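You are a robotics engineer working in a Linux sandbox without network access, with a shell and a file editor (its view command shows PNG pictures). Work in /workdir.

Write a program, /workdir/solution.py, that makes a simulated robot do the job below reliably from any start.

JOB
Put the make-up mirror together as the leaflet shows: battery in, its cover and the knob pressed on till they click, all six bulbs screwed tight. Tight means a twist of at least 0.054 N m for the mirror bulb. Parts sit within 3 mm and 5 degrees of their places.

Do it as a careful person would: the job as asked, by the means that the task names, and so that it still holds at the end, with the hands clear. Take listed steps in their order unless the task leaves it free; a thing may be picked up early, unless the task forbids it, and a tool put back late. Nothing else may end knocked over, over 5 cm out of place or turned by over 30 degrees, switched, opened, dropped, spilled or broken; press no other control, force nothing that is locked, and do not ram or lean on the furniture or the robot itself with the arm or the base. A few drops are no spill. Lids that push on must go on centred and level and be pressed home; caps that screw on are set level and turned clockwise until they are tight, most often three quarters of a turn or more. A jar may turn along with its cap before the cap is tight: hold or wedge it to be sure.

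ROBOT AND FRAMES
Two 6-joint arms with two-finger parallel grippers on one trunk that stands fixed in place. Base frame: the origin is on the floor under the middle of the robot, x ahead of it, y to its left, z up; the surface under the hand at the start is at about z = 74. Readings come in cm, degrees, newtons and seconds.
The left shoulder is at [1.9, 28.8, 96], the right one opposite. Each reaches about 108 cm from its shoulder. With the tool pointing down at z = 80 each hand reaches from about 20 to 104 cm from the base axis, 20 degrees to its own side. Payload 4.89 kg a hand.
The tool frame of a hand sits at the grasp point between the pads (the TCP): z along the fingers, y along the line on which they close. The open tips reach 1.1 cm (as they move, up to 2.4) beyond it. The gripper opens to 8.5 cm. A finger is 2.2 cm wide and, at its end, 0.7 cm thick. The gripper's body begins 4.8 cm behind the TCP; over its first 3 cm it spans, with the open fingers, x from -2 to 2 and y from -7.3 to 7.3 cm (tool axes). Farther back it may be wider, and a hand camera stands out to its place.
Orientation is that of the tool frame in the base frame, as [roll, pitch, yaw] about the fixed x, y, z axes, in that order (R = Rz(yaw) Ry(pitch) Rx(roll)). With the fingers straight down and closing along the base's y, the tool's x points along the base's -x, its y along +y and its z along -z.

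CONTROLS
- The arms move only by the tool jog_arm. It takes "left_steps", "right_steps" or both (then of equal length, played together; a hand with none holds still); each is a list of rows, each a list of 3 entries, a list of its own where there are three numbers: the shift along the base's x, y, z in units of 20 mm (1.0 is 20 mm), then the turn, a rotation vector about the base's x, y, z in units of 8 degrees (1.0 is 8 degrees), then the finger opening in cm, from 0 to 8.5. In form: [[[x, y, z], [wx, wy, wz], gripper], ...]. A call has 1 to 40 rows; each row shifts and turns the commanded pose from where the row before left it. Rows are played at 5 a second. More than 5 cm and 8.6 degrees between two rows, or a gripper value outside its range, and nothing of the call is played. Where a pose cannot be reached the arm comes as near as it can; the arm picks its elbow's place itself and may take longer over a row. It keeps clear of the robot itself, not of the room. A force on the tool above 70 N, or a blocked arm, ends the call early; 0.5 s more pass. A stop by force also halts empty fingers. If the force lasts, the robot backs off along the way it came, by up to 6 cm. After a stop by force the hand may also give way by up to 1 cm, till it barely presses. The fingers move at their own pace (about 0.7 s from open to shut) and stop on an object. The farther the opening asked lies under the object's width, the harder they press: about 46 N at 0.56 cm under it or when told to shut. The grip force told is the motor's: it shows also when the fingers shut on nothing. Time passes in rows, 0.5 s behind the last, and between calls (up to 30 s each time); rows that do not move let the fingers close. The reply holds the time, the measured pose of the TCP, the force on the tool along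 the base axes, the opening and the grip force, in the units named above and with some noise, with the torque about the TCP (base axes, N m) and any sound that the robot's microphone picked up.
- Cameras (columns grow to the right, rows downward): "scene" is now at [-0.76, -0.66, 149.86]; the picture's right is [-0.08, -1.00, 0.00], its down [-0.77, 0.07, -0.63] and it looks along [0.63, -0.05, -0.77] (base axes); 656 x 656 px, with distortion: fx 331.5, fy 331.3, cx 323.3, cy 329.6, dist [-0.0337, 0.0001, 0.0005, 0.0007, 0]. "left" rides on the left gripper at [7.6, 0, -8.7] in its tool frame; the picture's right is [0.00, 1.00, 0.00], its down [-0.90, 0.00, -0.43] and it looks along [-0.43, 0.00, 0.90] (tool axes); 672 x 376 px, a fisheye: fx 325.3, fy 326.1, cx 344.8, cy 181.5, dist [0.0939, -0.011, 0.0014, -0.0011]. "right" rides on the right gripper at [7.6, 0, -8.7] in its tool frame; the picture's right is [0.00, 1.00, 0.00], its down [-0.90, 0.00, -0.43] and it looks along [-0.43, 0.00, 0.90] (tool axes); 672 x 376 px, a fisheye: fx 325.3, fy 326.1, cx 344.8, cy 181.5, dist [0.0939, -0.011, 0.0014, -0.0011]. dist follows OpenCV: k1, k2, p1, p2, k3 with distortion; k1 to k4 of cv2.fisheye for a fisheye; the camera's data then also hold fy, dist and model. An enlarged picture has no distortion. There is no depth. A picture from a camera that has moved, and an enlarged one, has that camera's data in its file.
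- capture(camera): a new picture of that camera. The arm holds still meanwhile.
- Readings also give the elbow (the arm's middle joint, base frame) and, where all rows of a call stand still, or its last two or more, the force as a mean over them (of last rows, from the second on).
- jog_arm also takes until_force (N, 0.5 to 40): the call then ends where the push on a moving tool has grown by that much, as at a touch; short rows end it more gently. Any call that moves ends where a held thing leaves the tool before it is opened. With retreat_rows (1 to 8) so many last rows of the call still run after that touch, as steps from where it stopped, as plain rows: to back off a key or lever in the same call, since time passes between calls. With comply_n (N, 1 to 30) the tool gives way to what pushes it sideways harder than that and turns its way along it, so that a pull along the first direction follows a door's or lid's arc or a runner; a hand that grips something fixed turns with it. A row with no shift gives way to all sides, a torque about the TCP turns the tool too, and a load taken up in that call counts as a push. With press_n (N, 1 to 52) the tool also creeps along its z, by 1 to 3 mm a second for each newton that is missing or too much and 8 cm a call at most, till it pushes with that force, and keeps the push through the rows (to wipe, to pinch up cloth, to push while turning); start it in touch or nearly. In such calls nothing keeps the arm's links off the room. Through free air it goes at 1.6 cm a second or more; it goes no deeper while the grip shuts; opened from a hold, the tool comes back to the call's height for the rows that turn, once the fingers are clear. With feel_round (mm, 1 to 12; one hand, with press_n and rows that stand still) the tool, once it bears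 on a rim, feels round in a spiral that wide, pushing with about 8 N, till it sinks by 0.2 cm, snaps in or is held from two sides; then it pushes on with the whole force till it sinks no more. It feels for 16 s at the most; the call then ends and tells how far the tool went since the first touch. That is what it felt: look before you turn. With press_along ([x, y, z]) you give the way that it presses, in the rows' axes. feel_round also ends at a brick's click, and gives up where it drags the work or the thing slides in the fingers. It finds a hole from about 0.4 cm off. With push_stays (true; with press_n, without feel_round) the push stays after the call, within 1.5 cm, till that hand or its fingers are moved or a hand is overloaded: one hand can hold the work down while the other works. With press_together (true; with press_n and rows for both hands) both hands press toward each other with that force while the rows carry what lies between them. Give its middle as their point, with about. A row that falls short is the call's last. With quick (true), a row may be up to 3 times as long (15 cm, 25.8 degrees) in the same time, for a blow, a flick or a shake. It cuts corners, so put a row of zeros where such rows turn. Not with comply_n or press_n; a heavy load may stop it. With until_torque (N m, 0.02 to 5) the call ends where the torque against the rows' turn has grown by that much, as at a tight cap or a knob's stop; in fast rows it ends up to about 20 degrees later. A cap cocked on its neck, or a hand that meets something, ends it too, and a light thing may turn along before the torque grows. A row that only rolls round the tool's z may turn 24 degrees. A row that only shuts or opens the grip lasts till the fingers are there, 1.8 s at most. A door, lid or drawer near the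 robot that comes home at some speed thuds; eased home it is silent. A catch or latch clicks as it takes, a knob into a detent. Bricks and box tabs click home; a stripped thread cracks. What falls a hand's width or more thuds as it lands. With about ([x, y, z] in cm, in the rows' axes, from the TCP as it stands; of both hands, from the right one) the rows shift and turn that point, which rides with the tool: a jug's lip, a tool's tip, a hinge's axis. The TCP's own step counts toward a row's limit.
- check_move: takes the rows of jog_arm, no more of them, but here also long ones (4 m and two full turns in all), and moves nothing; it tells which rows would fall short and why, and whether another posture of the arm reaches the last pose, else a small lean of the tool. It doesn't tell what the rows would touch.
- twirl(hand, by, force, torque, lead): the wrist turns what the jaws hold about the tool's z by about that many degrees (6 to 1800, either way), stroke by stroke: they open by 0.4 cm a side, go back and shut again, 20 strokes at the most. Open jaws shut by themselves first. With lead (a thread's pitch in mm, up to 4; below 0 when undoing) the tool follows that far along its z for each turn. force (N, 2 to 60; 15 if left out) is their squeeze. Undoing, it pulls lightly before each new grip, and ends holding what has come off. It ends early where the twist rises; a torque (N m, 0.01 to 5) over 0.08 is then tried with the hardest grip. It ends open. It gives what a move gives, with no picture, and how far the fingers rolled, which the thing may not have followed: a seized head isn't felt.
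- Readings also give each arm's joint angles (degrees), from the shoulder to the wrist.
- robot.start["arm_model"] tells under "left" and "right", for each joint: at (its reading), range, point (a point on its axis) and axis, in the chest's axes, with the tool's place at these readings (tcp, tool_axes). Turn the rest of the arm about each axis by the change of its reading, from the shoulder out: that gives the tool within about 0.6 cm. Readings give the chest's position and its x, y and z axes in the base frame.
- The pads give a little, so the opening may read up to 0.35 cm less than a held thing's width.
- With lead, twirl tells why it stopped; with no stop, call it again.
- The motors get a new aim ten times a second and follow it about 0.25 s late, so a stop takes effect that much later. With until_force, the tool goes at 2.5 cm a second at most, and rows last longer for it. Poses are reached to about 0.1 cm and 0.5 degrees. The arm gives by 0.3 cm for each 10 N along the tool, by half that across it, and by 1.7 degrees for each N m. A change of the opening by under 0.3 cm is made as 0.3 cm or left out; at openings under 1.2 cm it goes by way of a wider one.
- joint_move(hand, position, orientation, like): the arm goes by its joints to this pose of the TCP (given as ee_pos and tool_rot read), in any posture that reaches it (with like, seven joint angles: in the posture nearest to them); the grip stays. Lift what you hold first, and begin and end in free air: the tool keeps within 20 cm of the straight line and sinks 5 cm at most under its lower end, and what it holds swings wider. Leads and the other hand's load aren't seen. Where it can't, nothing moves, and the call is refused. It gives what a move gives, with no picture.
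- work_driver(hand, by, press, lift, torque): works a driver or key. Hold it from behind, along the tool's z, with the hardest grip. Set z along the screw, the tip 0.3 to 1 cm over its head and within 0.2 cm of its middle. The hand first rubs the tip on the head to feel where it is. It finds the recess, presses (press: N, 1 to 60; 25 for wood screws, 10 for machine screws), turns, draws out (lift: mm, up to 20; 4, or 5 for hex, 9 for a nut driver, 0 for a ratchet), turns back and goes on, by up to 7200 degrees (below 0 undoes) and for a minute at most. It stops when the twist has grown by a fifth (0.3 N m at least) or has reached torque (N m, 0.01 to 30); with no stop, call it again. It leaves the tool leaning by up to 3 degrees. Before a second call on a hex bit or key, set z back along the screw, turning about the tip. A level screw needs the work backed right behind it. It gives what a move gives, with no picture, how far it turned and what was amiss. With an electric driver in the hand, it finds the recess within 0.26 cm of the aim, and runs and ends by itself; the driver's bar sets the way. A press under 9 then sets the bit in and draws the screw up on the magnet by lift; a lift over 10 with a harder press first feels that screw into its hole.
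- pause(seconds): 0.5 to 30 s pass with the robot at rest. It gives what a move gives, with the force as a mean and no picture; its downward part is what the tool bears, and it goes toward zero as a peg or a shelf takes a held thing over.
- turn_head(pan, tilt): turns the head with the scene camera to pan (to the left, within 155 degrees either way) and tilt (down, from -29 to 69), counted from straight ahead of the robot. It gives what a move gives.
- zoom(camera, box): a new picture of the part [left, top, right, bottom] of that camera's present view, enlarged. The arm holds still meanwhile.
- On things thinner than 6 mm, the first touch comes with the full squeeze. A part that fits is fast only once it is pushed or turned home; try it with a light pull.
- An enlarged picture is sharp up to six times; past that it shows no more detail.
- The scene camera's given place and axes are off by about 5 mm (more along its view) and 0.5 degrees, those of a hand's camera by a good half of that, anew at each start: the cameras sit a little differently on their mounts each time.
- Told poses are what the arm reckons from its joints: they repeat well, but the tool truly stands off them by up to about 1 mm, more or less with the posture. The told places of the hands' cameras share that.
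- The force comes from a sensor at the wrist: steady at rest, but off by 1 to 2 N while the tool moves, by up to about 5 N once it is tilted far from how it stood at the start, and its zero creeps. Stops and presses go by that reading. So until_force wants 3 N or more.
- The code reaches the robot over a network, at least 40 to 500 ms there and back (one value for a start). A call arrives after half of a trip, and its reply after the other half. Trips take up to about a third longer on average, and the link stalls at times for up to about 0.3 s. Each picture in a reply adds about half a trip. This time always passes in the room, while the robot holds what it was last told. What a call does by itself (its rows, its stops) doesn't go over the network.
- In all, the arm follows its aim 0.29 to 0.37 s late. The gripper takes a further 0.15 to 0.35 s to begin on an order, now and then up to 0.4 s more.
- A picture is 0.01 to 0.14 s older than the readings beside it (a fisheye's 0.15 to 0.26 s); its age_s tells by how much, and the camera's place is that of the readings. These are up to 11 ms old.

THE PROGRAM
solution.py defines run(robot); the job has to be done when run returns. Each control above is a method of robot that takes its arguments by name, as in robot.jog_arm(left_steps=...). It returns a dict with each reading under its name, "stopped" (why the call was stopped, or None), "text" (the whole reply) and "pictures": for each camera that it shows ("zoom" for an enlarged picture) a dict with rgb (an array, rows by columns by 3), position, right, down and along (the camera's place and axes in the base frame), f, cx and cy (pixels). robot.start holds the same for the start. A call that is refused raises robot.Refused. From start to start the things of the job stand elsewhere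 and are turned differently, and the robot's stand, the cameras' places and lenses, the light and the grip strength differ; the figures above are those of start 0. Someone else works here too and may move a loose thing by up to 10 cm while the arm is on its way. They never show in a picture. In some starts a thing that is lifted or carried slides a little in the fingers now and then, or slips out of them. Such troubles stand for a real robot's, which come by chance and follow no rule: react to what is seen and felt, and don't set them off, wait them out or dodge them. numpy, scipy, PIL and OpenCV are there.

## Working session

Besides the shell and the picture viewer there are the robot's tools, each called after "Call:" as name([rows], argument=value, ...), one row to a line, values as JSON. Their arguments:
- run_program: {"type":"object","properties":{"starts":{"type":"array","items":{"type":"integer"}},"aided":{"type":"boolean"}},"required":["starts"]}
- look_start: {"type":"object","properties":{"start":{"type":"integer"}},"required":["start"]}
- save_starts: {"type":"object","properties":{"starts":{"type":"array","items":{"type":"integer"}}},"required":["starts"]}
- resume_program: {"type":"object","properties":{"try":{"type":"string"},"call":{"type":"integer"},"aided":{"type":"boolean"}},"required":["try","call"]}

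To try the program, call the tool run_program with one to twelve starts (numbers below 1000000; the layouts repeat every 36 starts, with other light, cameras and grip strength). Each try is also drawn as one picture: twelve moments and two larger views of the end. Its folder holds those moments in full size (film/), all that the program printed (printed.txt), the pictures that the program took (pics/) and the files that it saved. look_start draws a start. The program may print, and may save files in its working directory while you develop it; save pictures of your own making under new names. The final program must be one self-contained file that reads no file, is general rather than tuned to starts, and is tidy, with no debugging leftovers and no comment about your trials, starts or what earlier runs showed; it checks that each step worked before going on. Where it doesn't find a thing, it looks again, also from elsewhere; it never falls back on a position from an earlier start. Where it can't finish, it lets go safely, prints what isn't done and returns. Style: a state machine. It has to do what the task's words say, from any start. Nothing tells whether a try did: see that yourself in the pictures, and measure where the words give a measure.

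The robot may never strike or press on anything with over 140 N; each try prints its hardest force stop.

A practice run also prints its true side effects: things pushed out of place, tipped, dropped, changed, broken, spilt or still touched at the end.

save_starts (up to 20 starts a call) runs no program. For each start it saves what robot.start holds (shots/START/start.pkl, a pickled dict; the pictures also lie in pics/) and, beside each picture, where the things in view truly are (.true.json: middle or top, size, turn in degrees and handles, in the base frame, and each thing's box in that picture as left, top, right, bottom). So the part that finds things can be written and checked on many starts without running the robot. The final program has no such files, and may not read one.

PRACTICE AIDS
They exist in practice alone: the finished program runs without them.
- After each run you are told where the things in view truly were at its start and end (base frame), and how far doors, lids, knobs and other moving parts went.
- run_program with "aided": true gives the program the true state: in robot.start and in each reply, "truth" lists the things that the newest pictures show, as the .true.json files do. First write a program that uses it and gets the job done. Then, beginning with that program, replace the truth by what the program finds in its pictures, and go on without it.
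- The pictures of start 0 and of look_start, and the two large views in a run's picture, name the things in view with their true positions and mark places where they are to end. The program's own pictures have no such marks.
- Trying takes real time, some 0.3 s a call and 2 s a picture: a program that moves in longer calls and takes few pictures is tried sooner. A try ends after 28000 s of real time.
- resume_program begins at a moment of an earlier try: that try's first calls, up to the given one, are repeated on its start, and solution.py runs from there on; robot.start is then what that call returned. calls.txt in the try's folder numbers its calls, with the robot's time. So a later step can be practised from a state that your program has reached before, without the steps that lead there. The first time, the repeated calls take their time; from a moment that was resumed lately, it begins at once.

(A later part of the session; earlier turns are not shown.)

```bash
cd /workdir && cat dev/src/d_see.py dev/src/da_find.py
```

```text
# ---------------------------------------------------------------- pictures and outlines

CAMERA_AXIS = unit([-0.43, 0, 0.903])
CAMERA = pose_of((7.6, 0, -8.7), CAMERA_AXIS, Y)     # the hand camera in the tool frame
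CHANNELS = np.array([[1 / 3, 1 / 3, 1 / 3], [1.6, -1.6, 0], [0.8, 0.8, -1.6]], np.float32)


class Solid:
    """A convex piece of a thing; its silhouette and its sharp edges show in pictures."""

    def __init__(self, points, creases=False, shown=True):
        hull = ConvexHull(points)
        self.planes = np.unique(hull.equations.round(5), axis=0)
        self.centre = hull.points.mean(0)
        self.radius = np.linalg.norm(hull.points - self.centre, axis=1).max()
        face, corner = np.nonzero((hull.neighbors > np.arange(len(hull.neighbors))[:, None]) & shown)
        self.ends = hull.points[np.stack([hull.simplices[face, (corner + k) % 3] for k in (1, 2)], 1)]
        self.normals = hull.equations[np.stack([face, hull.neighbors[face, corner]], 1), :3]
        self.sharp = ((self.normals[:, 0] * self.normals[:, 1]).sum(1) < 0.5) & creases

    def edges_seen_from(self, eye):
        facing = np.einsum('efk,ek->ef', self.normals, eye - self.ends[:, 0]) > 0
        return self.ends[(facing[:, 0] != facing[:, 1]) | (self.sharp & facing.any(1))]

    def hides(self, points, eye):
        sight = eye - points
        along = np.clip(((self.centre - points) * sight).sum(1) / (sight * sight).sum(1), 0, 1)
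        hidden = np.linalg.norm(points + along[:, None] * sight - self.centre, axis=1) < self.radius
        height = points[hidden] @ self.planes[:, :3].T + self.planes[:, 3] + 0.02
        slope = sight[hidden] @ self.planes[:, :3].T
        crossing = -height / np.where(np.abs(slope) < 1e-9, 1e-9, slope)
        hidden[hidden] = (np.where(slope < -1e-9, crossing, 0).max(1, initial=0)
                          < np.where(slope >= -1e-9, crossing, 1).min(1, initial=1))
        return hidden


class Marking:
    """A flat outline, running anticlockwise as seen from the side on which it shows."""

    def __init__(self, points):
        self.ends = np.stack([points, np.roll(points, -1, 0)], 1)
        self.normal = unit(np.cross(self.ends[:, 0], self.ends[:, 1]).sum(0))

    def edges_seen_from(self, eye):
        return self.ends if unit(eye - self.ends[0, 0]) @ self.normal > 0.15 else self.ends[:0]

    def hides(self, points, eye):
        return np.zeros(len(points), bool)


def circle(centre, radius, count=36):
    angle = np.linspace(0, 2 * np.pi, count, endpoint=False)
    return np.add(centre, radius * np.c_[np.cos(angle), np.sin(angle), 0 * angle])


def rectangle(centre, size, radius=0.0):
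    corners = []
    for quarter, sign in enumerate([(1, 1), (-1, 1), (-1, -1), (1, -1)]):
        angle = (quarter + np.linspace(0, 1, 9 if radius else 1)) * np.pi / 2
        flat = np.multiply(sign, np.divide(size, 2) - radius) + radius * np.c_[np.cos(angle), np.sin(angle)]
        corners.append(np.c_[flat, 0 * angle])
    return np.add(centre, np.vstack(corners))


def slab(centre, size, heights, radius=0.0, bevel=0.0, **options):
    """An upright prism between two heights, its corners and its edges rounded."""
    low, high = heights
    layers = [(z, bevel * (1 - np.cos(a))) for a in np.radians((0, 30, 60, 90) if bevel else (0,))
              for z in (low + bevel * (1 - np.sin(a)), high - bevel * (1 - np.sin(a)))]
    return Solid(np.vstack([rectangle((*centre, z), np.subtract(size, 2 * inset), max(radius - inset, 0))
                            for z, inset in layers]), **options)


def lathed(centre, profile, **options):
    return Solid(np.vstack([circle((*centre, z), radius) for radius, z in profile]), **options)


def ring_shape(index):
    return [lathed(RINGS[index], [(1.3, 0), (1.3, RING_HEIGHT)], creases=True),
            Marking(circle((*RINGS[index], RING_HEIGHT), 0.7))]


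def socket_shape(index):
    return [lathed(SOCKETS[index], [(1.16, 0.9), (1.16, SOCKET_MOUTH - 0.08), (1.08, SOCKET_MOUTH)])]


SHAPE = {
    'board': [Marking(rectangle((*BOARD_MIDDLE, 0), BOARD_SIZE - 1.18))]
    + [piece for i in range(len(RINGS)) for piece in ring_shape(i)],
    'foot': [slab((0, 0), (20, 13.5), (-1.6, 0), 2.25, 0.1), slab((-4, -3), (6.9, 3.9), (0, 0.75)),
             slab((0, 3.5), (5.3, 3.0), (0, 3.6)), Marking(circle((6, -3, 0.05), 0.9))],
    'frame': [slab((0, 0), (20, 23), (-0.9, 0.9), 1.2, 0.1), slab((0, -15), (3.72, 7), (-0.9, 0.9), 0.1, 0.1),
              Marking(rectangle((0, 0, 0.95), (11.2, 20.4)))]
    + [piece for i in range(len(SOCKETS)) for piece in socket_shape(i)],
    'leaflet': [Solid(moved(LEAFLET_FACE, np.vstack([rectangle((0, 14.85, z), (42.3, 29.7)) for z in (0, -0.1)])))],
    'battery': [slab((0, 0), SIZE['battery'][:2], (-1.0, 1.0), 0.22, 0.22),
                Marking(rectangle((0, 0, 0.94), np.subtract(SIZE['battery'][:2], 0.12), 0.16))],
    'cover': [slab((0, 0), SIZE['cover'][:2], (-1.25, 1.25), 0.38, 0.2),
              Marking(rectangle((0, 0, 1.195), np.subtract(SIZE['cover'][:2], 0.11), 0.32))],
    'knob': [lathed((0, 0), [(1.32, -0.85), (1.32, 0.58), (1.17, 0.85)]), Marking(circle((0, 0, 0.85), 1.17))],
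    'bulb': [lathed((0, 0), [(0.95, -1.65), (1.51, -1.1), (1.7, -0.55), (1.73, 0), (1.69, 0.65), (1.54, 1.1),
                             (1.35, 1.45), (0.95, 1.8), (0.3, 2.05)]),
             lathed((0, 0), [(0.95, -BULB_COLLAR), (0.95, -1.4)]),
             lathed((0, 0), [(0.41, -BULB_TIP), (0.65, 0.24 - BULB_TIP), (0.65, -BULB_COLLAR)])],
}


def finger_shape(opening):
    tip, pad = tip_reach(opening), opening / 2
    plate = list(product((-1.2, 1.2), (pad - 0.08, pad + 0.9), (tip + 0.1, tip - 3.9)))
    linkage = [(way * x, y, z) for way in (1, -1) for x, y, z in (
        (0.9, pad + 0.7, tip - 0.4), (0.9, pad + 1.4, tip - 0.5), (2.1, pad + 0.2, tip - 3.3),
        (2.1, pad + 2.0, tip - 2.8), (1.2, pad + 3.4, tip - 3.6), (2.1, 0.3, -6.0), (2.1, 7.0, -7.5))]
    return [Solid(np.multiply(points, (1, way, 1)), shown=False) for points in (plate, linkage) for way in (1, -1)]


def through_lens(picture, local):
    """Pixels of points given in the camera's own frame."""
    radius = np.maximum(np.hypot(local[..., 0], local[..., 1]), 1e-9)
    if picture.get('model') == 'fisheye':
        angle = np.minimum(np.arctan2(radius, local[..., 2]), 1.5)
        scale = angle * np.polyval([*picture['dist'][::-1], 1], angle ** 2) / radius
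    else:
        scale = 1 / np.maximum(local[..., 2], 1e-3)
    focal = (picture['f'], picture.get('fy', picture['f']))
    return local[..., :2] * scale[..., None] * focal + (picture['cx'], picture['cy'])


class View:
    """A picture of a hand camera with all that is needed to measure in it."""

    def __init__(self, picture, hand, tool, opening, mount_error):
        self.picture, self.hand, self.tool = picture, hand, tool
        self.rgb = picture['rgb'].astype(np.float32)
        self.told = np.eye(4)
        self.told[:3] = np.c_[picture['right'], picture['down'], picture['along'], picture['position']]
        self.fingers = [(tool, finger_shape(opening))]
        self.focal = float(picture['f'])
        self.channels = self.rgb @ CHANNELS.T
        self.fields = {}
        self.correct(mount_error)

    def correct(self, mount_error):
        self.camera = self.tool @ mount_error @ inverse(self.tool) @ self.told
        self.eye = self.camera[:3, 3]

    def project(self, points):
        return through_lens(self.picture, (np.asarray(points, float) - self.eye) @ self.camera[:3, :3])

    def holds(self, pixels, margin=3):
        return ((pixels > margin) & (pixels < np.array(self.rgb.shape[1::-1]) - 1 - margin)).all(-1)

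    def sees(self, points, blockers=()):
        """Which points lie in the picture with neither the fingers nor a blocker (pose, shape) before them."""
        seen = self.holds(self.project(points))
        for pose, shape in [*self.fingers, *blockers]:
            local, eye = moved(inverse(pose), points), moved(inverse(pose), self.eye)
            for piece in shape:
                seen[seen] = ~piece.hides(local[seen], eye)
        return seen

    def pixels_per_cm(self, point):
        return self.focal / np.linalg.norm(point - self.eye, axis=-1)

    def field(self, blur):
        """Edge directions as vectors of doubled angle, about one long on a clean edge and short on texture."""
        blur = round(max(blur, 0.7) * 2) / 2
        if blur not in self.fields:
            smooth = cv2.GaussianBlur(self.channels, (0, 0), max(0.5 * blur, 0.8))
            dx, dy = (cv2.Sobel(smooth, cv2.CV_32F, *order, scale=1 / 8) for order in ((1, 0), (0, 1)))
            tensor = np.dstack([(dx * dx - dy * dy).sum(2), 2 * (dx * dy).sum(2), (dx * dx + dy * dy).sum(2)])
            tensor = cv2.GaussianBlur(tensor, (0, 0), 0.6 * blur)
            faint = 0.07 * (smooth[..., 0] + 25) / max(blur, 1.5)
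            self.fields[blur] = tensor[..., :2] / (tensor[..., 2] + faint ** 2)[..., None]
        return self.fields[blur]


def sample(image, pixels):
    """Values of an image at pixel positions given as a two-dimensional array."""
    pixels = np.clip(pixels, -100, 3000).astype(np.float32)
    return cv2.remap(image, pixels[..., 0], pixels[..., 1], cv2.INTER_LINEAR, borderMode=cv2.BORDER_CONSTANT)


def along_edges(view, pixels, normals, blur):
    """How well the picture's edges at these pixels run across the given normals, from -1 to 1."""
    found, (nx, ny) = sample(view.field(blur), pixels), np.moveaxis(normals, -1, 0)
    return found[..., 0] * (nx * nx - ny * ny) + found[..., 1] * 2 * nx * ny


class Outline:
    """Points along the edges that a shape shows in a view, with the edges' normals in the picture."""

    def __init__(self, view, shape, pose, blockers=(), count=260):
        self.view = view
        eye = moved(inverse(pose), view.eye)
        edges = [piece.edges_seen_from(eye) for piece in shape]
        owner = np.repeat(np.arange(len(shape)), [len(e) for e in edges])
        edges = np.concatenate(edges)
        cuts = (np.linalg.norm(edges[:, 1] - edges[:, 0], axis=1) / 1.5).astype(int) + 1
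        part = np.arange(cuts.sum()) - np.repeat(np.cumsum(cuts) - cuts, cuts)
        along = np.repeat((edges[:, 1] - edges[:, 0]) / cuts[:, None], cuts, 0)
        ends, owner = np.repeat(edges[:, 0], cuts, 0) + (part + 1)[:, None] * along, np.repeat(owner, cuts)
        sight = ends - along / 2 - eye
        length = np.cumsum(np.linalg.norm(np.cross(along, sight), axis=1) / (sight * sight).sum(1)
                           * view.holds(view.project(moved(pose, ends - along / 2)), -20))
        spacing = max(length[-1] / count, 1.5 / view.focal) if len(length) else 1
        marks = np.arange(spacing / 2, length[-1], spacing) if len(length) else np.zeros(0)
        index = np.searchsorted(length, marks)
        share = (length[index] - marks) / np.diff(length, prepend=0)[index]
        points = ends[index] - share[:, None] * along[index]
        seen = view.sees(moved(pose, points), blockers)
        for number, piece in enumerate(shape):
            others = seen & (owner[index] != number)
            seen[others] = ~piece.hides(points[others], eye)
        self.points, self.owner = points[seen], owner[index][seen]
        self.pixels = view.project(moved(pose, self.points))
        tangent = unit(view.project(moved(pose, self.points + 0.01 * unit(along[index][seen]))) - self.pixels)
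        self.normals = tangent[:, ::-1] * (1, -1)
        self.scale = view.pixels_per_cm(moved(pose, self.points))

    def agreement(self, poses, blur):
        """For each pose, the sum of how well the points fall on edges of the right direction."""
        if not len(self.points):
            return np.zeros(len(poses))
        pixels = self.view.project(moved(poses, self.points))
        return along_edges(self.view, pixels, self.normals, blur * np.median(self.scale)).sum(1)

    def measure(self, reach):
        """Looks across each point for the picture's edge: how far off it lies in pixels, and how clear it is."""
        if not len(self.points):
            return np.zeros(0), np.zeros(0)
        span = max(reach * np.median(self.scale), 2.5)
        pitch = max(span / 12, 0.5)
        offsets = np.arange(-int(span / pitch) - 2, int(span / pitch) + 3) * pitch
        across = self.pixels[:, None] + offsets[:, None] * self.normals[:, None]
        tangent = self.normals[:, None, ::-1] * (1, -1) * max(pitch, 1.0)
        profile = np.mean([sample(self.view.channels, across + k * tangent) for k in (-2, -1, 0, 1, 2)], 0)
        change = np.linalg.norm(profile[:, 3:] + profile[:, 2:-1] - profile[:, 1:-2] - profile[:, :-3], axis=2)
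        change /= profile[..., 0].mean(1, keepdims=True) + 25
        offsets = offsets[1:-2] + pitch / 2
        peak = (change[:, 1:-1] >= change[:, :-2]) & (change[:, 1:-1] > change[:, 2:])
        merit = np.sqrt(change[:, 1:-1]) * peak * np.exp(-0.7 * (offsets[1:-1] / span) ** 2)
        best, row = merit.argmax(1) + 1, np.arange(len(change))
        before, top, after = (change[row, best + k] for k in (-1, 0, 1))
        fraction = np.clip(0.5 * (before - after) / np.minimum(before - 2 * top + after, -1e-6), -0.5, 0.5)
        clear = np.clip(top / (0.12 * min(pitch, 1.0)) - 0.4, 0, 1) * peak.any(1) * self.view.holds(across).all(1)
        return offsets[best] + fraction * pitch, clear


def rigid_fit(residuals, doubt, start):
    """One step of least squares on `residuals(values)`, each value tied to zero by its doubt."""
    free = np.flatnonzero(doubt > 0)
    now = residuals(start)
    slopes = np.stack([(residuals(start + 0.01 * np.eye(len(start))[i]) - now) / 0.01 for i in free], 1)
    prior = np.diag(1 / doubt[free] ** 2)
    values = start.copy()
    values[free] -= np.linalg.solve(slopes.T @ slopes + prior, slopes.T @ now + prior @ start[free])
    return values


def edge_terms(outline, reach):
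    """Where the edges were found and how much each counts; stray edges count for little."""
    offset, clear = outline.measure(reach)
    tolerance = np.maximum(0.45 * reach * outline.scale, 1.2)
    weight = clear / (1 + (offset / tolerance) ** 2) ** 2
    noise = np.maximum(0.1 * outline.scale, 2.0)
    return outline.pixels + offset[:, None] * outline.normals, np.sqrt(weight) / noise


def fit(views, shape, guess, doubt, blockers=(), about=None, search=True):
    """Fits a shape to the edges in the views, and tells which share of its outline then lies on an edge.

    `doubt` is how far the guess may be off along and about the axes of the frame `about`
    (by default the base axes at the guess); zero holds that freedom fixed.
    """
    doubt = np.array(doubt, float)
    about = shift(*guess[:3, 3]) if about is None else about
    held = inverse(about) @ guess

    def pose(values):
        return about @ motion(values) @ held

    def outlines(values, count):
        return [Outline(view, shape, pose(values), blockers, count) for view in views]

    values, spread = np.zeros(6), doubt.copy()
    rng = np.random.default_rng(0)
    for blur in doubt[:3].max() * np.array([0.4, 0.25, 0.15, 0.1]) if search else ():
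        trials = np.vstack([values, values + rng.normal(size=(400, 6)) * spread])
        lines = outlines(values, 120)
        score = sum(line.agreement(pose(trials), blur) for line in lines)
        score = score / max(sum(len(line.points) for line in lines), 1)
        score -= 0.006 * ((trials / np.maximum(doubt, 1e-9)) ** 2).sum(1)
        best = trials[np.argsort(-score)[:12]]
        values, spread = best[0], np.maximum(1.2 * best.std(0), 0.35 * spread)
    for reach in (0.3, 0.2, 0.15, 0.1, 0.1):
        lines = outlines(values, 400)
        terms = [edge_terms(line, reach) for line in lines]

        def residuals(trial):
            return np.concatenate([((line.view.project(moved(pose(trial), line.points)) - found)
                                    * line.normals).sum(1) * weight for line, (found, weight) in zip(lines, terms)])

        values = rigid_fit(residuals, doubt, values)
    lines = outlines(values, 400)
    points = sum(len(line.points) for line in lines)
    support = sum(line.agreement(pose(values)[None], 0.04)[0] for line in lines)
    return pose(values), support / (points + 10)


def best_of(fits):
    return max(fits, key=lambda found: found[1])


def mount_error(values):
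    return shift(*CAMERA[:3, 3]) @ motion(values) @ shift(*-CAMERA[:3, 3])


def calibrate(views, things, blockers):
    """Finds how a hand camera sits on its mount from views of things that stand level and still."""
    def unpack(values):
        for view in views:
            view.correct(mount_error(values[:6]))
        return [stepped(thing.pose, step) for thing, step in zip(things, values[6:].reshape(-1, 6))]

    def others(thing):
        return [(other.pose, SHAPE[other.kind]) for other in blockers if other is not thing]

    doubt = np.array([0.35, 0.35, 0.35, 0.4, 0.4, 0.4] + [1, 1, 0, 0, 0, 2] * len(things))
    values = np.zeros(len(doubt))
    unpack(values)
    pairs = list(product(views, range(len(things))))
    seen = [fit([view], SHAPE[things[i].kind], things[i].pose, (0.6, 0.6, 0.4, 0, 0, 1), others(things[i]))[0]
            for view, i in pairs]
    for reach in (0.12, 0.2, 0.12, 0.1):
        lines = [Outline(view, SHAPE[things[i].kind], pose, others(things[i]), 600)
                 for (view, i), pose in zip(pairs, seen)]
        terms = [edge_terms(line, reach) for line in lines]

        def residuals(trial):
            poses = unpack(trial)
            return np.concatenate([((view.project(moved(poses[i], line.points)) - found) * line.normals).sum(1)
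                                   * weight for (view, i), line, (found, weight) in zip(pairs, lines, terms)])

        values = rigid_fit(residuals, doubt, rigid_fit(residuals, doubt, values))
        poses = unpack(values)
        seen = [poses[i] for _, i in pairs]
    support = sum(line.agreement(pose[None], 0.04)[0] for line, pose in zip(lines, seen))
    return mount_error(values[:6]), poses, support / (sum(len(line.points) for line in lines) + 10)


# ---------------------------------------------------------------- finding things

COUNT = {'cover': 1, 'battery': 1, 'bulb': 6, 'knob': 1}
GOOD_FIT = 0.45
TOP_EDGES = {'foot': [rectangle((0, 0, 0), (20, 13.5), 2.25)],
             'frame': [rectangle((0, 0, 0.9), (20, 23), 1.2), rectangle((0, 0, 0.9), (11.2, 20.4))]}
KIT_OUTLINE = [Marking(rectangle((*BOARD_MIDDLE, 0), BOARD_SIZE - 1.0))] + [
    Marking(moved(pose, edge)) for kind, pose in (('foot', FOOT_ON_BOARD), ('frame', FRAME_IN_CRADLE))
    for edge in TOP_EDGES[kind]]


def find_level(views, shape, poses, tries=5, spacing=6.5):
    """The best fit of a flat shape near any of many poses, and its quality."""
    ends = np.vstack([piece.ends for piece in shape])
    cuts = (np.linalg.norm(ends[:, 1] - ends[:, 0], axis=1) / spacing).astype(int)
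    points = np.array([a + (b - a) * (k + 0.5) / n for (a, b), n in zip(ends, cuts) for k in range(n)])
    tangents = np.repeat(unit(ends[:, 1] - ends[:, 0]), cuts, 0)
    scores = []
    for part in np.array_split(poses, len(poses) // 2000 + 1):
        total, seen = 0, 0
        for view in views:
            pixels = view.project(moved(part, points))
            normals = unit(view.project(moved(part, points + 0.1 * tangents)) - pixels)[..., ::-1] * (1, -1)
            total = total + along_edges(view, pixels, normals, 6).sum(1)
            seen = seen + view.holds(pixels).sum(1)
        scores.append(total / (seen + 0.4 * len(points)))
    scores, fits = np.concatenate(scores), []
    for _ in range(tries):
        guess = poses[scores.argmax()]
        fits.append(fit(views, shape, guess, (2, 2, 0, 0, 0, 3)))
        scores[np.abs(step_between(guess, poses)).max(1) < 8] = -1
    return best_of(fits)


def find_board(views):
    spots = motion([(x, y, BOARD_Z, 0, 0, 0) for x in np.arange(30, 105, 2.5) for y in np.arange(-70, 80, 2.5)])
    return find_level(views, KIT_OUTLINE, np.concatenate([spots @ turn(Z, yaw) for yaw in range(-180, 1, 5)]))


def find_leaflet(views, board):
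    card = [Marking(moved(LEAFLET_FACE, rectangle((0, 14.85, 0), (42.3, 29.7))))]
    spots = motion([(x, y, TABLE_Z - BOARD_Z, 0, 0, yaw)
                    for x in range(-24, 20, 2) for y in np.arange(21, 32, 1.5) for yaw in range(-9, 10, 3)])
    return find_level(views, card, board @ spots, 3)


def find_moved(view, scene, thing):
    """The foot or the lying frame, anywhere near where it was, and the quality of the fit."""
    heights = [BOARD_Z + RESTING_HEIGHT[thing.kind]] + [BOARD_Z + FRAME_IN_CRADLE[2, 3]] * (thing.kind == 'frame')
    outline, fits = [Marking(edge) for edge in TOP_EDGES[thing.kind]], []
    for height in heights:
        spots = motion([(thing.pose[0, 3] + x, thing.pose[1, 3] + y, height, 0, 0, 0)
                        for x, y in product(np.arange(-15, 15.1, 1.0), repeat=2)])
        level, _ = find_level([view], outline, np.concatenate([spots @ turn(Z, a) for a in range(0, 180, 5)]), 4, 2.2)
        fits += [fit([view], SHAPE[thing.kind], level @ turn(Z, a), doubt, scene.blockers(thing))
                 for a in (0, 180) for doubt in ((0.5, 0.5, 0, 0, 0, 1.5), (0.7, 0.7, 0.7, 4, 4, 2))]
    return best_of((pose, quality + 0.04 * is_level(pose)) for pose, quality in fits)


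def is_level(pose):
    return pose[2, 2] > 1 - 1e-6


def ground_under(spots):
    """Height of board or table under points given in the board's frame."""
    return np.where((np.abs(spots[..., :2] - BOARD_MIDDLE) < BOARD_SIZE / 2).all(-1), 0, TABLE_Z - BOARD_Z)


def likeness(view, kind, points):
    """How much the picture looks like a part of this kind at each point: by its tint, or by being round."""
    centres = view.project(points)[:, None]
    colours = np.log(cv2.GaussianBlur(view.rgb, (0, 0), 1.0) + 6)
    if kind in ('battery', 'cover'):
        red, green, blue = sample(colours, centres)[:, 0].T
        pink = red - 1.55 * green + 0.55 * blue
        pink -= np.median(pink)
        if kind == 'battery':
            return np.clip(pink / -0.35, 0, 1)
        return np.clip(pink / 0.15, 0, 1) * (green > np.median(green) - 0.4) * (pink < 0.5)
    sight = unit(points - view.eye)
    across = unit(np.cross(sight, X))
    spokes = circle((0, 0, 0), 1, 20)[:, :2] @ np.stack([across, np.cross(sight, across)], 1)
    radius = 1.8 if kind == 'bulb' else 1.4
    rim = view.project(points[:, None] + radius * spokes)
    inside = np.concatenate([centres, view.project(points[:, None] + 0.5 * radius * spokes[:, ::3])], 1)
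    patchy = np.ptp(sample(colours, inside)[..., 1], axis=1)
    return along_edges(view, rim, unit(rim - centres), 2.0).mean(1) * np.clip(1.4 - 0.8 * patchy, 0.4, 1)


def likely_spots(view, scene, kind):
    """Points where the view may show a part of this kind that is not known yet, the likeliest first."""
    board = scene.one('board')
    xs, ys = np.arange(-55, 60, 0.4), np.arange(-24.5, 42, 0.4)
    spots = np.stack([*np.meshgrid(xs, ys), np.zeros((len(ys), len(xs)))], -1).reshape(-1, 3)
    spots[:, 2] = ground_under(spots) + RESTING_HEIGHT[kind]
    points = moved(board.pose, spots)
    clear = (view.eye[2] - points[:, 2] > 0.66 * np.linalg.norm(view.eye - points, axis=1)) & (
        block_gaps(points, scene.blocks(board)) > 0.4)
    clear[clear] = view.sees(points[clear], scene.blockers(board))
    if kind == 'knob':
        clear &= np.linalg.norm(spots[:, None, :2] - RINGS, axis=2).min(1) > 1.8
    score = np.zeros(len(spots))
    if clear.any():
        score[clear] = np.concatenate([likeness(view, kind, part) for part in np.array_split(points[clear], 2)])
    score = cv2.GaussianBlur(score.reshape(len(ys), -1), (0, 0), 3 if kind in ('battery', 'cover') else 0.5).ravel()
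    while score.max() > 0.33:
        best = points[score.argmax()]
        score[np.linalg.norm(points - best, axis=1) < 2.6] = 0
        if block_gaps(best, scene.blocks(board)) > 0.4:
            yield best


def recognise(view, scene, kind, point):
    """The part of this kind that the view shows near the point, or None."""
    blockers = scene.blockers()
    if kind == 'bulb':
        for index in range(len(RINGS)):
            standing = scene.ring_pose(index)
            if np.linalg.norm(np.cross(standing[:3, 3] - point, unit(point - view.eye))) < 1.0:
                pose, quality = fit([view], SHAPE[kind], standing, (0.15, 0.15, 0.05, 1, 1, 0), blockers)
                if quality > 0.55 and distance(pose, standing) < 0.45:
                    return Thing(kind, standing, ('ring', index))
        ways = [turn(Z, yaw) @ turn(X, tilt) for yaw in range(0, 360, 15) for tilt in (70, 90)]
    else:
        ways = [turn(Z, yaw) for yaw in range(0, 1 if kind == 'knob' else 180, 12)]
    nudges = motion([(x, y, 0, 0, 0, 0) for x, y in product(np.arange(-0.9, 1, 0.225), repeat=2)])
    ranked = []
    for way in ways:
        guess = shift(*point) @ way
        line = Outline(view, SHAPE[kind], guess, (), 80)
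        score = line.agreement(nudges @ guess, 0.15) / (len(line.points) + 10)
        ranked.append((score.max(), nudges[score.argmax()] @ guess))
    ranked.sort(key=lambda found: -found[0])
    pose, quality = best_of(fit_resting(view, scene, kind, guess, blockers) for _, guess in ranked[:3])
    note('recognise', kind, round(quality, 2), pose, view=view, items=[(kind, pose)])  # DEV
    good = quality > GOOD_FIT and scene.has_room(kind, pose, -0.9, scene.one('board'))
    return Thing(kind, pose) if good else None


def fit_resting(view, scene, kind, guess, blockers):
    """Fits a loose part; one that seems to lie level on board or table is taken to do so exactly."""
    tilt, spin = {'bulb': (8, 8), 'knob': (10, 0)}.get(kind, (5, 5))
    pose, quality = fit([view], SHAPE[kind], guess, (0.3, 0.3, 0.3, tilt, tilt, spin), blockers)
    if kind == 'bulb':
        return pose, quality

    def levelled(T):
        height = BOARD_Z + ground_under(moved(inverse(scene.one('board').pose), T[:3, 3])) + RESTING_HEIGHT[kind]
        sight = T[:3, 3] - view.eye
        level = shift(*(view.eye + sight * (height - view.eye[2]) / sight[2])) @ turn(Z, yaw_of(T))
        return fit([view], SHAPE[kind], level, (0.15, 0.15, 0, 0, 0, spin / 2), blockers)

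    level, level_quality = best_of(levelled(T) for T in (guess, pose))
    return (level, level_quality) if level_quality > quality - 0.04 else (pose, quality)
```

```bash
cd /workdir && cat dev/src/e_arms.py dev/src/g_job.py dev/note.py
```

```text
# ---------------------------------------------------------------- driving the robot

class Setback(Exception):
    """A step did not go as planned; the job looks again and goes on from what it finds."""


class Arms:
    """Moves, grips and pictures, with the robot's latest readings."""

    def __init__(self, robot):
        self.robot, self.now = robot, robot.start
        self.jaws = {hand: min(float(self.now[hand + '_opening']), 8.5) for hand in HANDS}
        self.mount_error = {hand: np.eye(4) for hand in HANDS}
        self.lens = robot.start['pictures']
        self.sounds = []

    def call(self, control, **arguments):
        note.save()  # DEV
        try:
            reply = getattr(self.robot, control)(**arguments)
        except self.robot.Refused as refusal:
            raise Setback(f'{control} was refused: {refusal}') from refusal
        note.n += 1; note.last = reply.get('truth') or getattr(note, 'last', None)  # DEV
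        if 'left_ee_pos' in reply:
            self.now = reply
        self.sounds += [line for line in reply['text'].splitlines() if line.startswith('heard')]
        return reply

    def tool(self, hand):
        T = shift(*self.now[hand + '_ee_pos'])
        T[:3, :3] = Rotation.from_euler('xyz', self.now[hand + '_tool_rot'], degrees=True).as_matrix()
        return T

    def joints(self, hand):
        return np.delete(np.array(self.now[hand + '_joint angles'], float), 2)

    def opening(self, hand):
        return float(self.now[hand + '_opening'])

    def squeeze(self, hand):
        return float(self.now[hand + '_gripper_force'])

    def force(self, hand):  # DEV
        return np.array(self.now[hand + '_ft_force'], float)  # DEV

    def steady_force(self, hand):
        """The force on the tool as a mean over a moment's rest."""
        self.play(hand, [], 3)
        return np.array(self.now[hand + '_mean force'], float)

    def clicked(self):
        """Whether something snapped home since the sounds were last cleared, and did not come off again."""
        heard = ' '.join(self.sounds)
        return max(heard.rfind('snap'), heard.rfind('click')) > heard.rfind('pop')

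    def play(self, hand, steps, rest=0, **options):
        """Plays steps (shift in cm, turn in degrees) and some still rows; tells why it stopped, if it did."""
        steps = np.vstack([np.reshape(steps, (-1, 6)), np.zeros((rest, 6))])
        rows = [[(step[:3] / 2).tolist(), (step[3:] / 8).tolist(), self.jaws[hand]] for step in steps]
        for first in range(0, len(rows), 40):
            stopped = self.call('jog_arm', **{hand + '_steps': rows[first:first + 40]}, **options)['stopped']
            if stopped:
                return stopped
        return None

    def line(self, hand, target, pace=2.0, rest=0, **options):
        """Goes straight to a pose, `pace` cm a row."""
        step = step_between(self.tool(hand), target)
        rows = int(max(np.linalg.norm(step[:3]) / pace, np.linalg.norm(step[3:]) / 7.0)) + 1
        return self.play(hand, [step / rows] * rows, rest, **options)

    def settle(self, hand, target, tolerance=0.05):
        """Goes to a pose in free air and takes out what error remains."""
        for _ in range(4):
            step = step_between(self.tool(hand), target)
            if np.linalg.norm(step[:3]) < tolerance and np.linalg.norm(step[3:]) < 0.6:
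                return
            if np.linalg.norm(step[:3]) < 0.3 and np.linalg.norm(step[3:]) < 1.5:
                stopped = self.play(hand, step * [0.8, 0.8, 0.8, 0.5, 0.5, 0.5], 1)
            else:
                stopped = self.line(hand, target, 1.2, 1)
            if stopped:
                raise Setback(f'the {hand} hand was stopped: {stopped}')

    def follow(self, hand, route, pace=1.0):
        """Follows straight lines between joint angles."""
        dense = np.vstack([np.linspace(a, b, int(np.abs(b - a).max() * 3) + 2) for a, b in zip(route, route[1:])])
        poses = forward(hand, dense)[0]
        steps = step_between(poses[:-1], poses[1:])
        way = np.r_[0, np.cumsum(np.maximum(np.linalg.norm(steps[:, :3], axis=1) / 4.0,
                                            np.linalg.norm(steps[:, 3:], axis=1) / 7.5) / pace)]
        # The first and the last rows are shorter, to start and stop softly.
        rows = int(way[-1]) + 4
        length = np.minimum(np.minimum(np.arange(rows) + 1, rows - np.arange(rows)) / 4, 1)
        marks = np.searchsorted(way, np.cumsum(length) / length.sum() * way[-1] - 1e-9)
        poses = poses[np.minimum(marks, len(poses) - 1)]
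        stopped = self.play(hand, step_between(np.concatenate([[self.tool(hand)], poses[:-1]]), poses), 1)
        if stopped:
            raise Setback(f'the {hand} hand was stopped on its way: {stopped}')

    def grip(self, hand, opening):
        self.jaws[hand] = float(opening)
        self.play(hand, [], 4)

    def picture(self, hand):
        return View(self.call('capture', camera=hand)['pictures'][hand], hand, self.tool(hand),
                    self.opening(hand), self.mount_error[hand])

    def enlarged(self, hand, point, radius):
        """An enlarged picture of what lies within `radius` of a point."""
        lens = self.lens[hand]
        local = moved(inverse(self.tool(hand) @ self.mount_error[hand] @ CAMERA), point)
        size = np.array(lens['rgb'].shape[1::-1])
        half = np.clip(lens['f'] * radius / np.linalg.norm(local), 50, size[1] / 2)
        middle = np.clip(through_lens(lens, local), half, size - half)
        box = np.r_[middle - half, middle + half].astype(int).tolist()
        return View(self.call('zoom', camera=hand, box=box)['pictures']['zoom'], hand, self.tool(hand),
                    self.opening(hand), self.mount_error[hand])


# ---------------------------------------------------------------- the state machine

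MOST_MOVES = 70
MOST_SETBACKS = 12


class Job:
    """Each state does one step and gives the state to go on with.

    A state whose work is done already just passes on, so after a setback the job runs through them anew.
    """

    def __init__(self, robot):
        self.worker = Worker(robot)
        self.scene = self.worker.scene
        self.views = []         # pictures from above, until the leaflet has been measured in them
        self.tries_to_free = 0

    def run(self):
        state, setbacks = self.locate, 0
        while state and setbacks < MOST_SETBACKS and self.worker.moves < MOST_MOVES:
            try:
                state = state()
            except Setback as setback:
                if setbacks < 3: print(f'{state.__name__}: {setback}'[:90])  # DEV
                note('SETBACK', state.__name__, setback)  # DEV
                state, setbacks = self.recover, setbacks + 1
        self.finish()

    # -- states

    def locate(self):
        if not self.scene.things:
            self.views = self.worker.locate()
        return self.calibrate

    def calibrate(self):
        for hand in reversed(HANDS):
            if hand not in self.worker.calibrated:
                self.worker.calibrate(hand)
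        return self.survey

    def survey(self):
        for thing in self.scene.things:
            if thing.lost:
                self.worker.find_again(thing)
        views = self.worker.survey()
        if self.views:
            for view in self.views:
                view.correct(self.worker.arms.mount_error[view.hand])
            self.scene.one('leaflet').pose, _ = find_leaflet(self.views + views, self.scene.one('board').pose)
            self.views = []
            note('things', items=[(t.kind, t.pose) for t in self.scene.things[1:]])  # DEV
        return self.insert_battery

    def insert_battery(self):
        return self.press_cover if self.seat('battery') else self.insert_battery

    def press_cover(self):
        return self.press_knob if self.seat('cover') and self.press('cover') else self.press_cover

    def press_knob(self):
        return self.stand_bulbs if self.seat('knob') and self.press('knob') else self.press_knob

    def stand_bulbs(self):
        """Stands the bulbs in their rings, from where they can be taken end on, while the frame is out of the way."""
        if self.scene.one('frame').place is None:
            lying = [bulb for bulb in self.scene.every('bulb') if bulb.place is None]
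            if self.move_one_of(lying, lambda bulb: self.scene.ring_goals(self.scene.free_rings(bulb))):
                return self.stand_bulbs
        return self.place_foot

    def place_foot(self):
        """Shifts the foot a little if the arms could not get at all sockets as it stands."""
        foot = self.scene.one('foot')
        if self.scene.one('frame').place is None and not self.scene.sockets_in_reach(foot.pose):
            goal = self.scene.better_foot_place()
            if goal and self.move_one_of([foot], lambda _: [goal]):
                foot.lost = True
                self.worker.find_again(foot)
        return self.raise_frame

    def raise_frame(self):
        return self.screw_bulbs if self.seat('frame') else self.raise_frame

    def screw_bulbs(self):
        frame = self.scene.one('frame')
        for index in self.open_sockets():
            plan = self.scene.screwing(frame.pose, index)
            if plan is None:
                continue
            if self.scene.at(('socket', index)):
                self.worker.tighten(index, plan)
            elif self.fetch_bulb(plan):
                self.worker.start_thread(index)
            return self.screw_bulbs
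        return None

    def recover(self):
        """Empties the hand."""
        if self.worker.held:
            self.tries_to_free += 1
            self.worker.check_hold()
            if self.tries_to_free > 3:
                self.worker.set_down()
            self.worker.set_aside()
        self.tries_to_free = 0
        return self.locate

    def finish(self):
        """Lets go of everything, draws both arms back and tells what is not done."""
        for step in [self.recover] * 4 + [self.worker.park]:
            try:
                step()
            except Setback as setback:
                print(f'finish: {setback}')
        left = [kind for kind in SEAT if not self.is_done(kind)] + [f'bulb {i + 1}' for i in self.open_sockets()]
        print('Not done: ' + ', '.join(left) if left else 'The mirror is put together.')

    # -- what the states share

    def is_done(self, kind):
        thing = self.scene.one(kind)
        return thing is not None and thing.place == 'seat' and (thing.fast or kind in ('battery', 'frame'))

    def open_sockets(self):
        bulbs = [self.scene.at(('socket', index)) for index in range(len(SOCKETS))]
        return [index for index, bulb in enumerate(bulbs) if bulb is None or not bulb.fast]

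    def seat(self, kind):
        """Brings a part to its seat on the foot, or a step nearer to that; tells whether it is there."""
        thing = self.scene.one(kind)
        if thing is None:
            raise Setback(f'the {kind} was not found')
        if thing.place is None and not self.move_one_of([thing], lambda _: self.scene.seat_goals(kind)):
            self.make_way(thing)
        return thing.place == 'seat'

    def press(self, kind):
        thing = self.scene.one(kind)
        if not thing.fast:
            self.worker.press(thing)
        return thing.fast

    def move_one_of(self, things, goals_for):
        """Takes the handiest of the things to one of its goals, or else to where that can be done from."""
        for parks in (PARKS[:1], PARKS[1:]):
            plans = [(self.scene.transfer(thing, goals_for(thing), parks=parks), thing) for thing in things]
            if any(plan for plan, _ in plans):
                plan, thing = min((option for option in plans if option[0]), key=lambda option: option[0].cost)
                goals = goals_for(thing)
                self.worker.take(thing, plan)
                self.worker.put(goals)
                return True
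        for thing in things:
            plan = self.scene.relay(thing, goals_for(thing))
            if plan:
                self.worker.take(thing, plan)
                self.worker.put([plan.goal])
                return True
        return False

    def make_way(self, thing):
        """Moves the nearest loose part away from a thing that no hand can get at."""
        def away(other):
            rings = self.scene.ring_goals(self.scene.free_rings(other)) if other.kind == 'bulb' else []
            return rings or [goal for goal in self.scene.resting_goals(other) if distance(goal.pose, thing.pose) > 12]

        loose = [other for other in self.scene.things if other.kind in COUNT and other is not thing
                 and other.place is None and distance(other.pose, thing.pose) < 20]
        for other in sorted(loose, key=lambda other: distance(other.pose, thing.pose)):
            if self.move_one_of([other], away):
                return
        raise self.worker.lose(thing, 'cannot be reached')

    def fetch_bulb(self, screwing):
        """Takes a standing bulb with the hand that is to screw it in, or first brings one within its reach."""
        scene = self.scene

        def lifting(bulb, ring):
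            source = bulb.pose if bulb.place == ('ring', ring) else scene.ring_pose(ring)
            return scene.transfer(bulb, scene.ring_goals([ring]), [screwing.hand], [screwing.park], source)

        spare = [bulb for bulb in scene.every('bulb') if bulb.place is None or bulb.place[0] == 'ring']
        if not spare:
            raise Setback('a bulb was not found')
        plans = [(lifting(bulb, bulb.place[1]), bulb) for bulb in spare if bulb.place]
        if any(plan for plan, _ in plans):
            plan, bulb = min((option for option in plans if option[0]), key=lambda option: option[0].cost)
            self.worker.take(bulb, plan)
            return True
        handy = {bulb: [ring for ring in scene.free_rings(bulb) if lifting(bulb, ring)] for bulb in spare}
        if not self.move_one_of(spare, lambda bulb: scene.ring_goals(handy[bulb])):
            raise self.worker.lose(spare[0], 'cannot be reached')
        return False


def run(robot):
    note.start(robot); job = Job(robot); note.worker = job.worker; note.restore(job.worker)  # DEV
    try: return job.run()  # DEV
    finally: note.end()  # DEV
    Job(robot).run()
import pickle, time
class _Note:
    def __init__(s): s.log=[]; s.truth=[]; s.worker=None; s.n=0
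    def start(s,robot): s.truth=list(robot.start.get('truth') or []); s.f=open('notes.txt','w')
    def fmt(s,v):
        if isinstance(v,np.ndarray):
            if v.shape==(4,4): return '%s@%.0f'%(s.fmt(v[:3,3]),yaw_of(v))
            return '['+' '.join('%.2f'%x for x in v.ravel())+']'
        if isinstance(v,(float,np.floating)): return '%.2f'%v
        return str(v)
    def __call__(s,*a,view=None,items=()):
        if not hasattr(s,'f'): return
        now=s.worker.arms.now if s.worker else {}
        txt=' '.join(s.fmt(v) for v in a)
        names={'battery':'mirror battery','cover':'battery cover','knob':'dimmer knob','bulb':'mirror bulb','frame':'mirror frame','foot':'mirror foot','leaflet':'mirror leaflet'}
        off={'bulb':(0,0,-.87),'frame':(0,-3.5,.6),'foot':(0,0,1.0),'leaflet':(0,0,13.3)}
        for k,T in items:
            c=[t for t in (getattr(s,'last',None) or []) if t['name']==names.get(k)]
            if c:
                p=moved(T,off.get(k,(0,0,0))); t=min(c,key=lambda t:np.linalg.norm(p-t['centre']))
                txt+=' |%s err %s tilt %d/%d'%(k[:3],s.fmt(p-t['centre']),t['tilt'],angle_between(T[:3,2],Z))
        if view is not None:
            s.log.append(dict(view.picture,hand=view.hand,tool=view.tool,opening=s.worker.arms.opening(view.hand),mount=s.worker.arms.mount_error[view.hand],items=list(items),tag=txt,things=[(t.kind,t.pose,t.place) for t in s.worker.scene.things]))
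            s.log[-1]['rgb']=cv2.imencode('.jpg',view.picture['rgb'],[1,97])[1]
            txt+=' #%d'%(len(s.log)-1)
        s.f.write('%d c%d %s\n'%(now.get('clock',0),s.n,txt)); s.f.flush()
    def save(s):
        w=s.worker; th=w.scene.things
        s.states=getattr(s,'states',{})
        s.states[s.n]=pickle.dumps(dict(things=[dict(t.__dict__) for t in th],mount=w.arms.mount_error,jaws=w.arms.jaws,hand=w.hand,held=th.index(w.held) if w.held in th else None,hold=w.hold,width=w.width,lens={h:dict(l,rgb=np.zeros((376,672,0))) for h,l in w.arms.lens.items() if h in HANDS}))
    def restore(s,w):
        if RESUME is None: return False
        import base64
        s.n=RESUME[0]; d=pickle.loads(base64.b64decode(RESUME[1])); w.scene.things=[Thing(**{k:v for k,v in t.items() if k!='failures'}) for t in d['things']]; w.calibrated=list(HANDS); w.arms.mount_error=d['mount']; w.arms.jaws=d['jaws']; w.hand=d['hand']
        w.held=None if d['held'] is None else w.scene.things[d['held']]; w.hold=d['hold']; w.width=d['width']; w.arms.lens=d['lens']; return True
    def end(s):
        pickle.dump(getattr(s,'states',{}),open('states.pkl','wb'))
        pickle.dump(s.log,open('log.pkl','wb')); s('end cpu %.0f'%time.process_time())
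note=_Note()
RESUME=None
```

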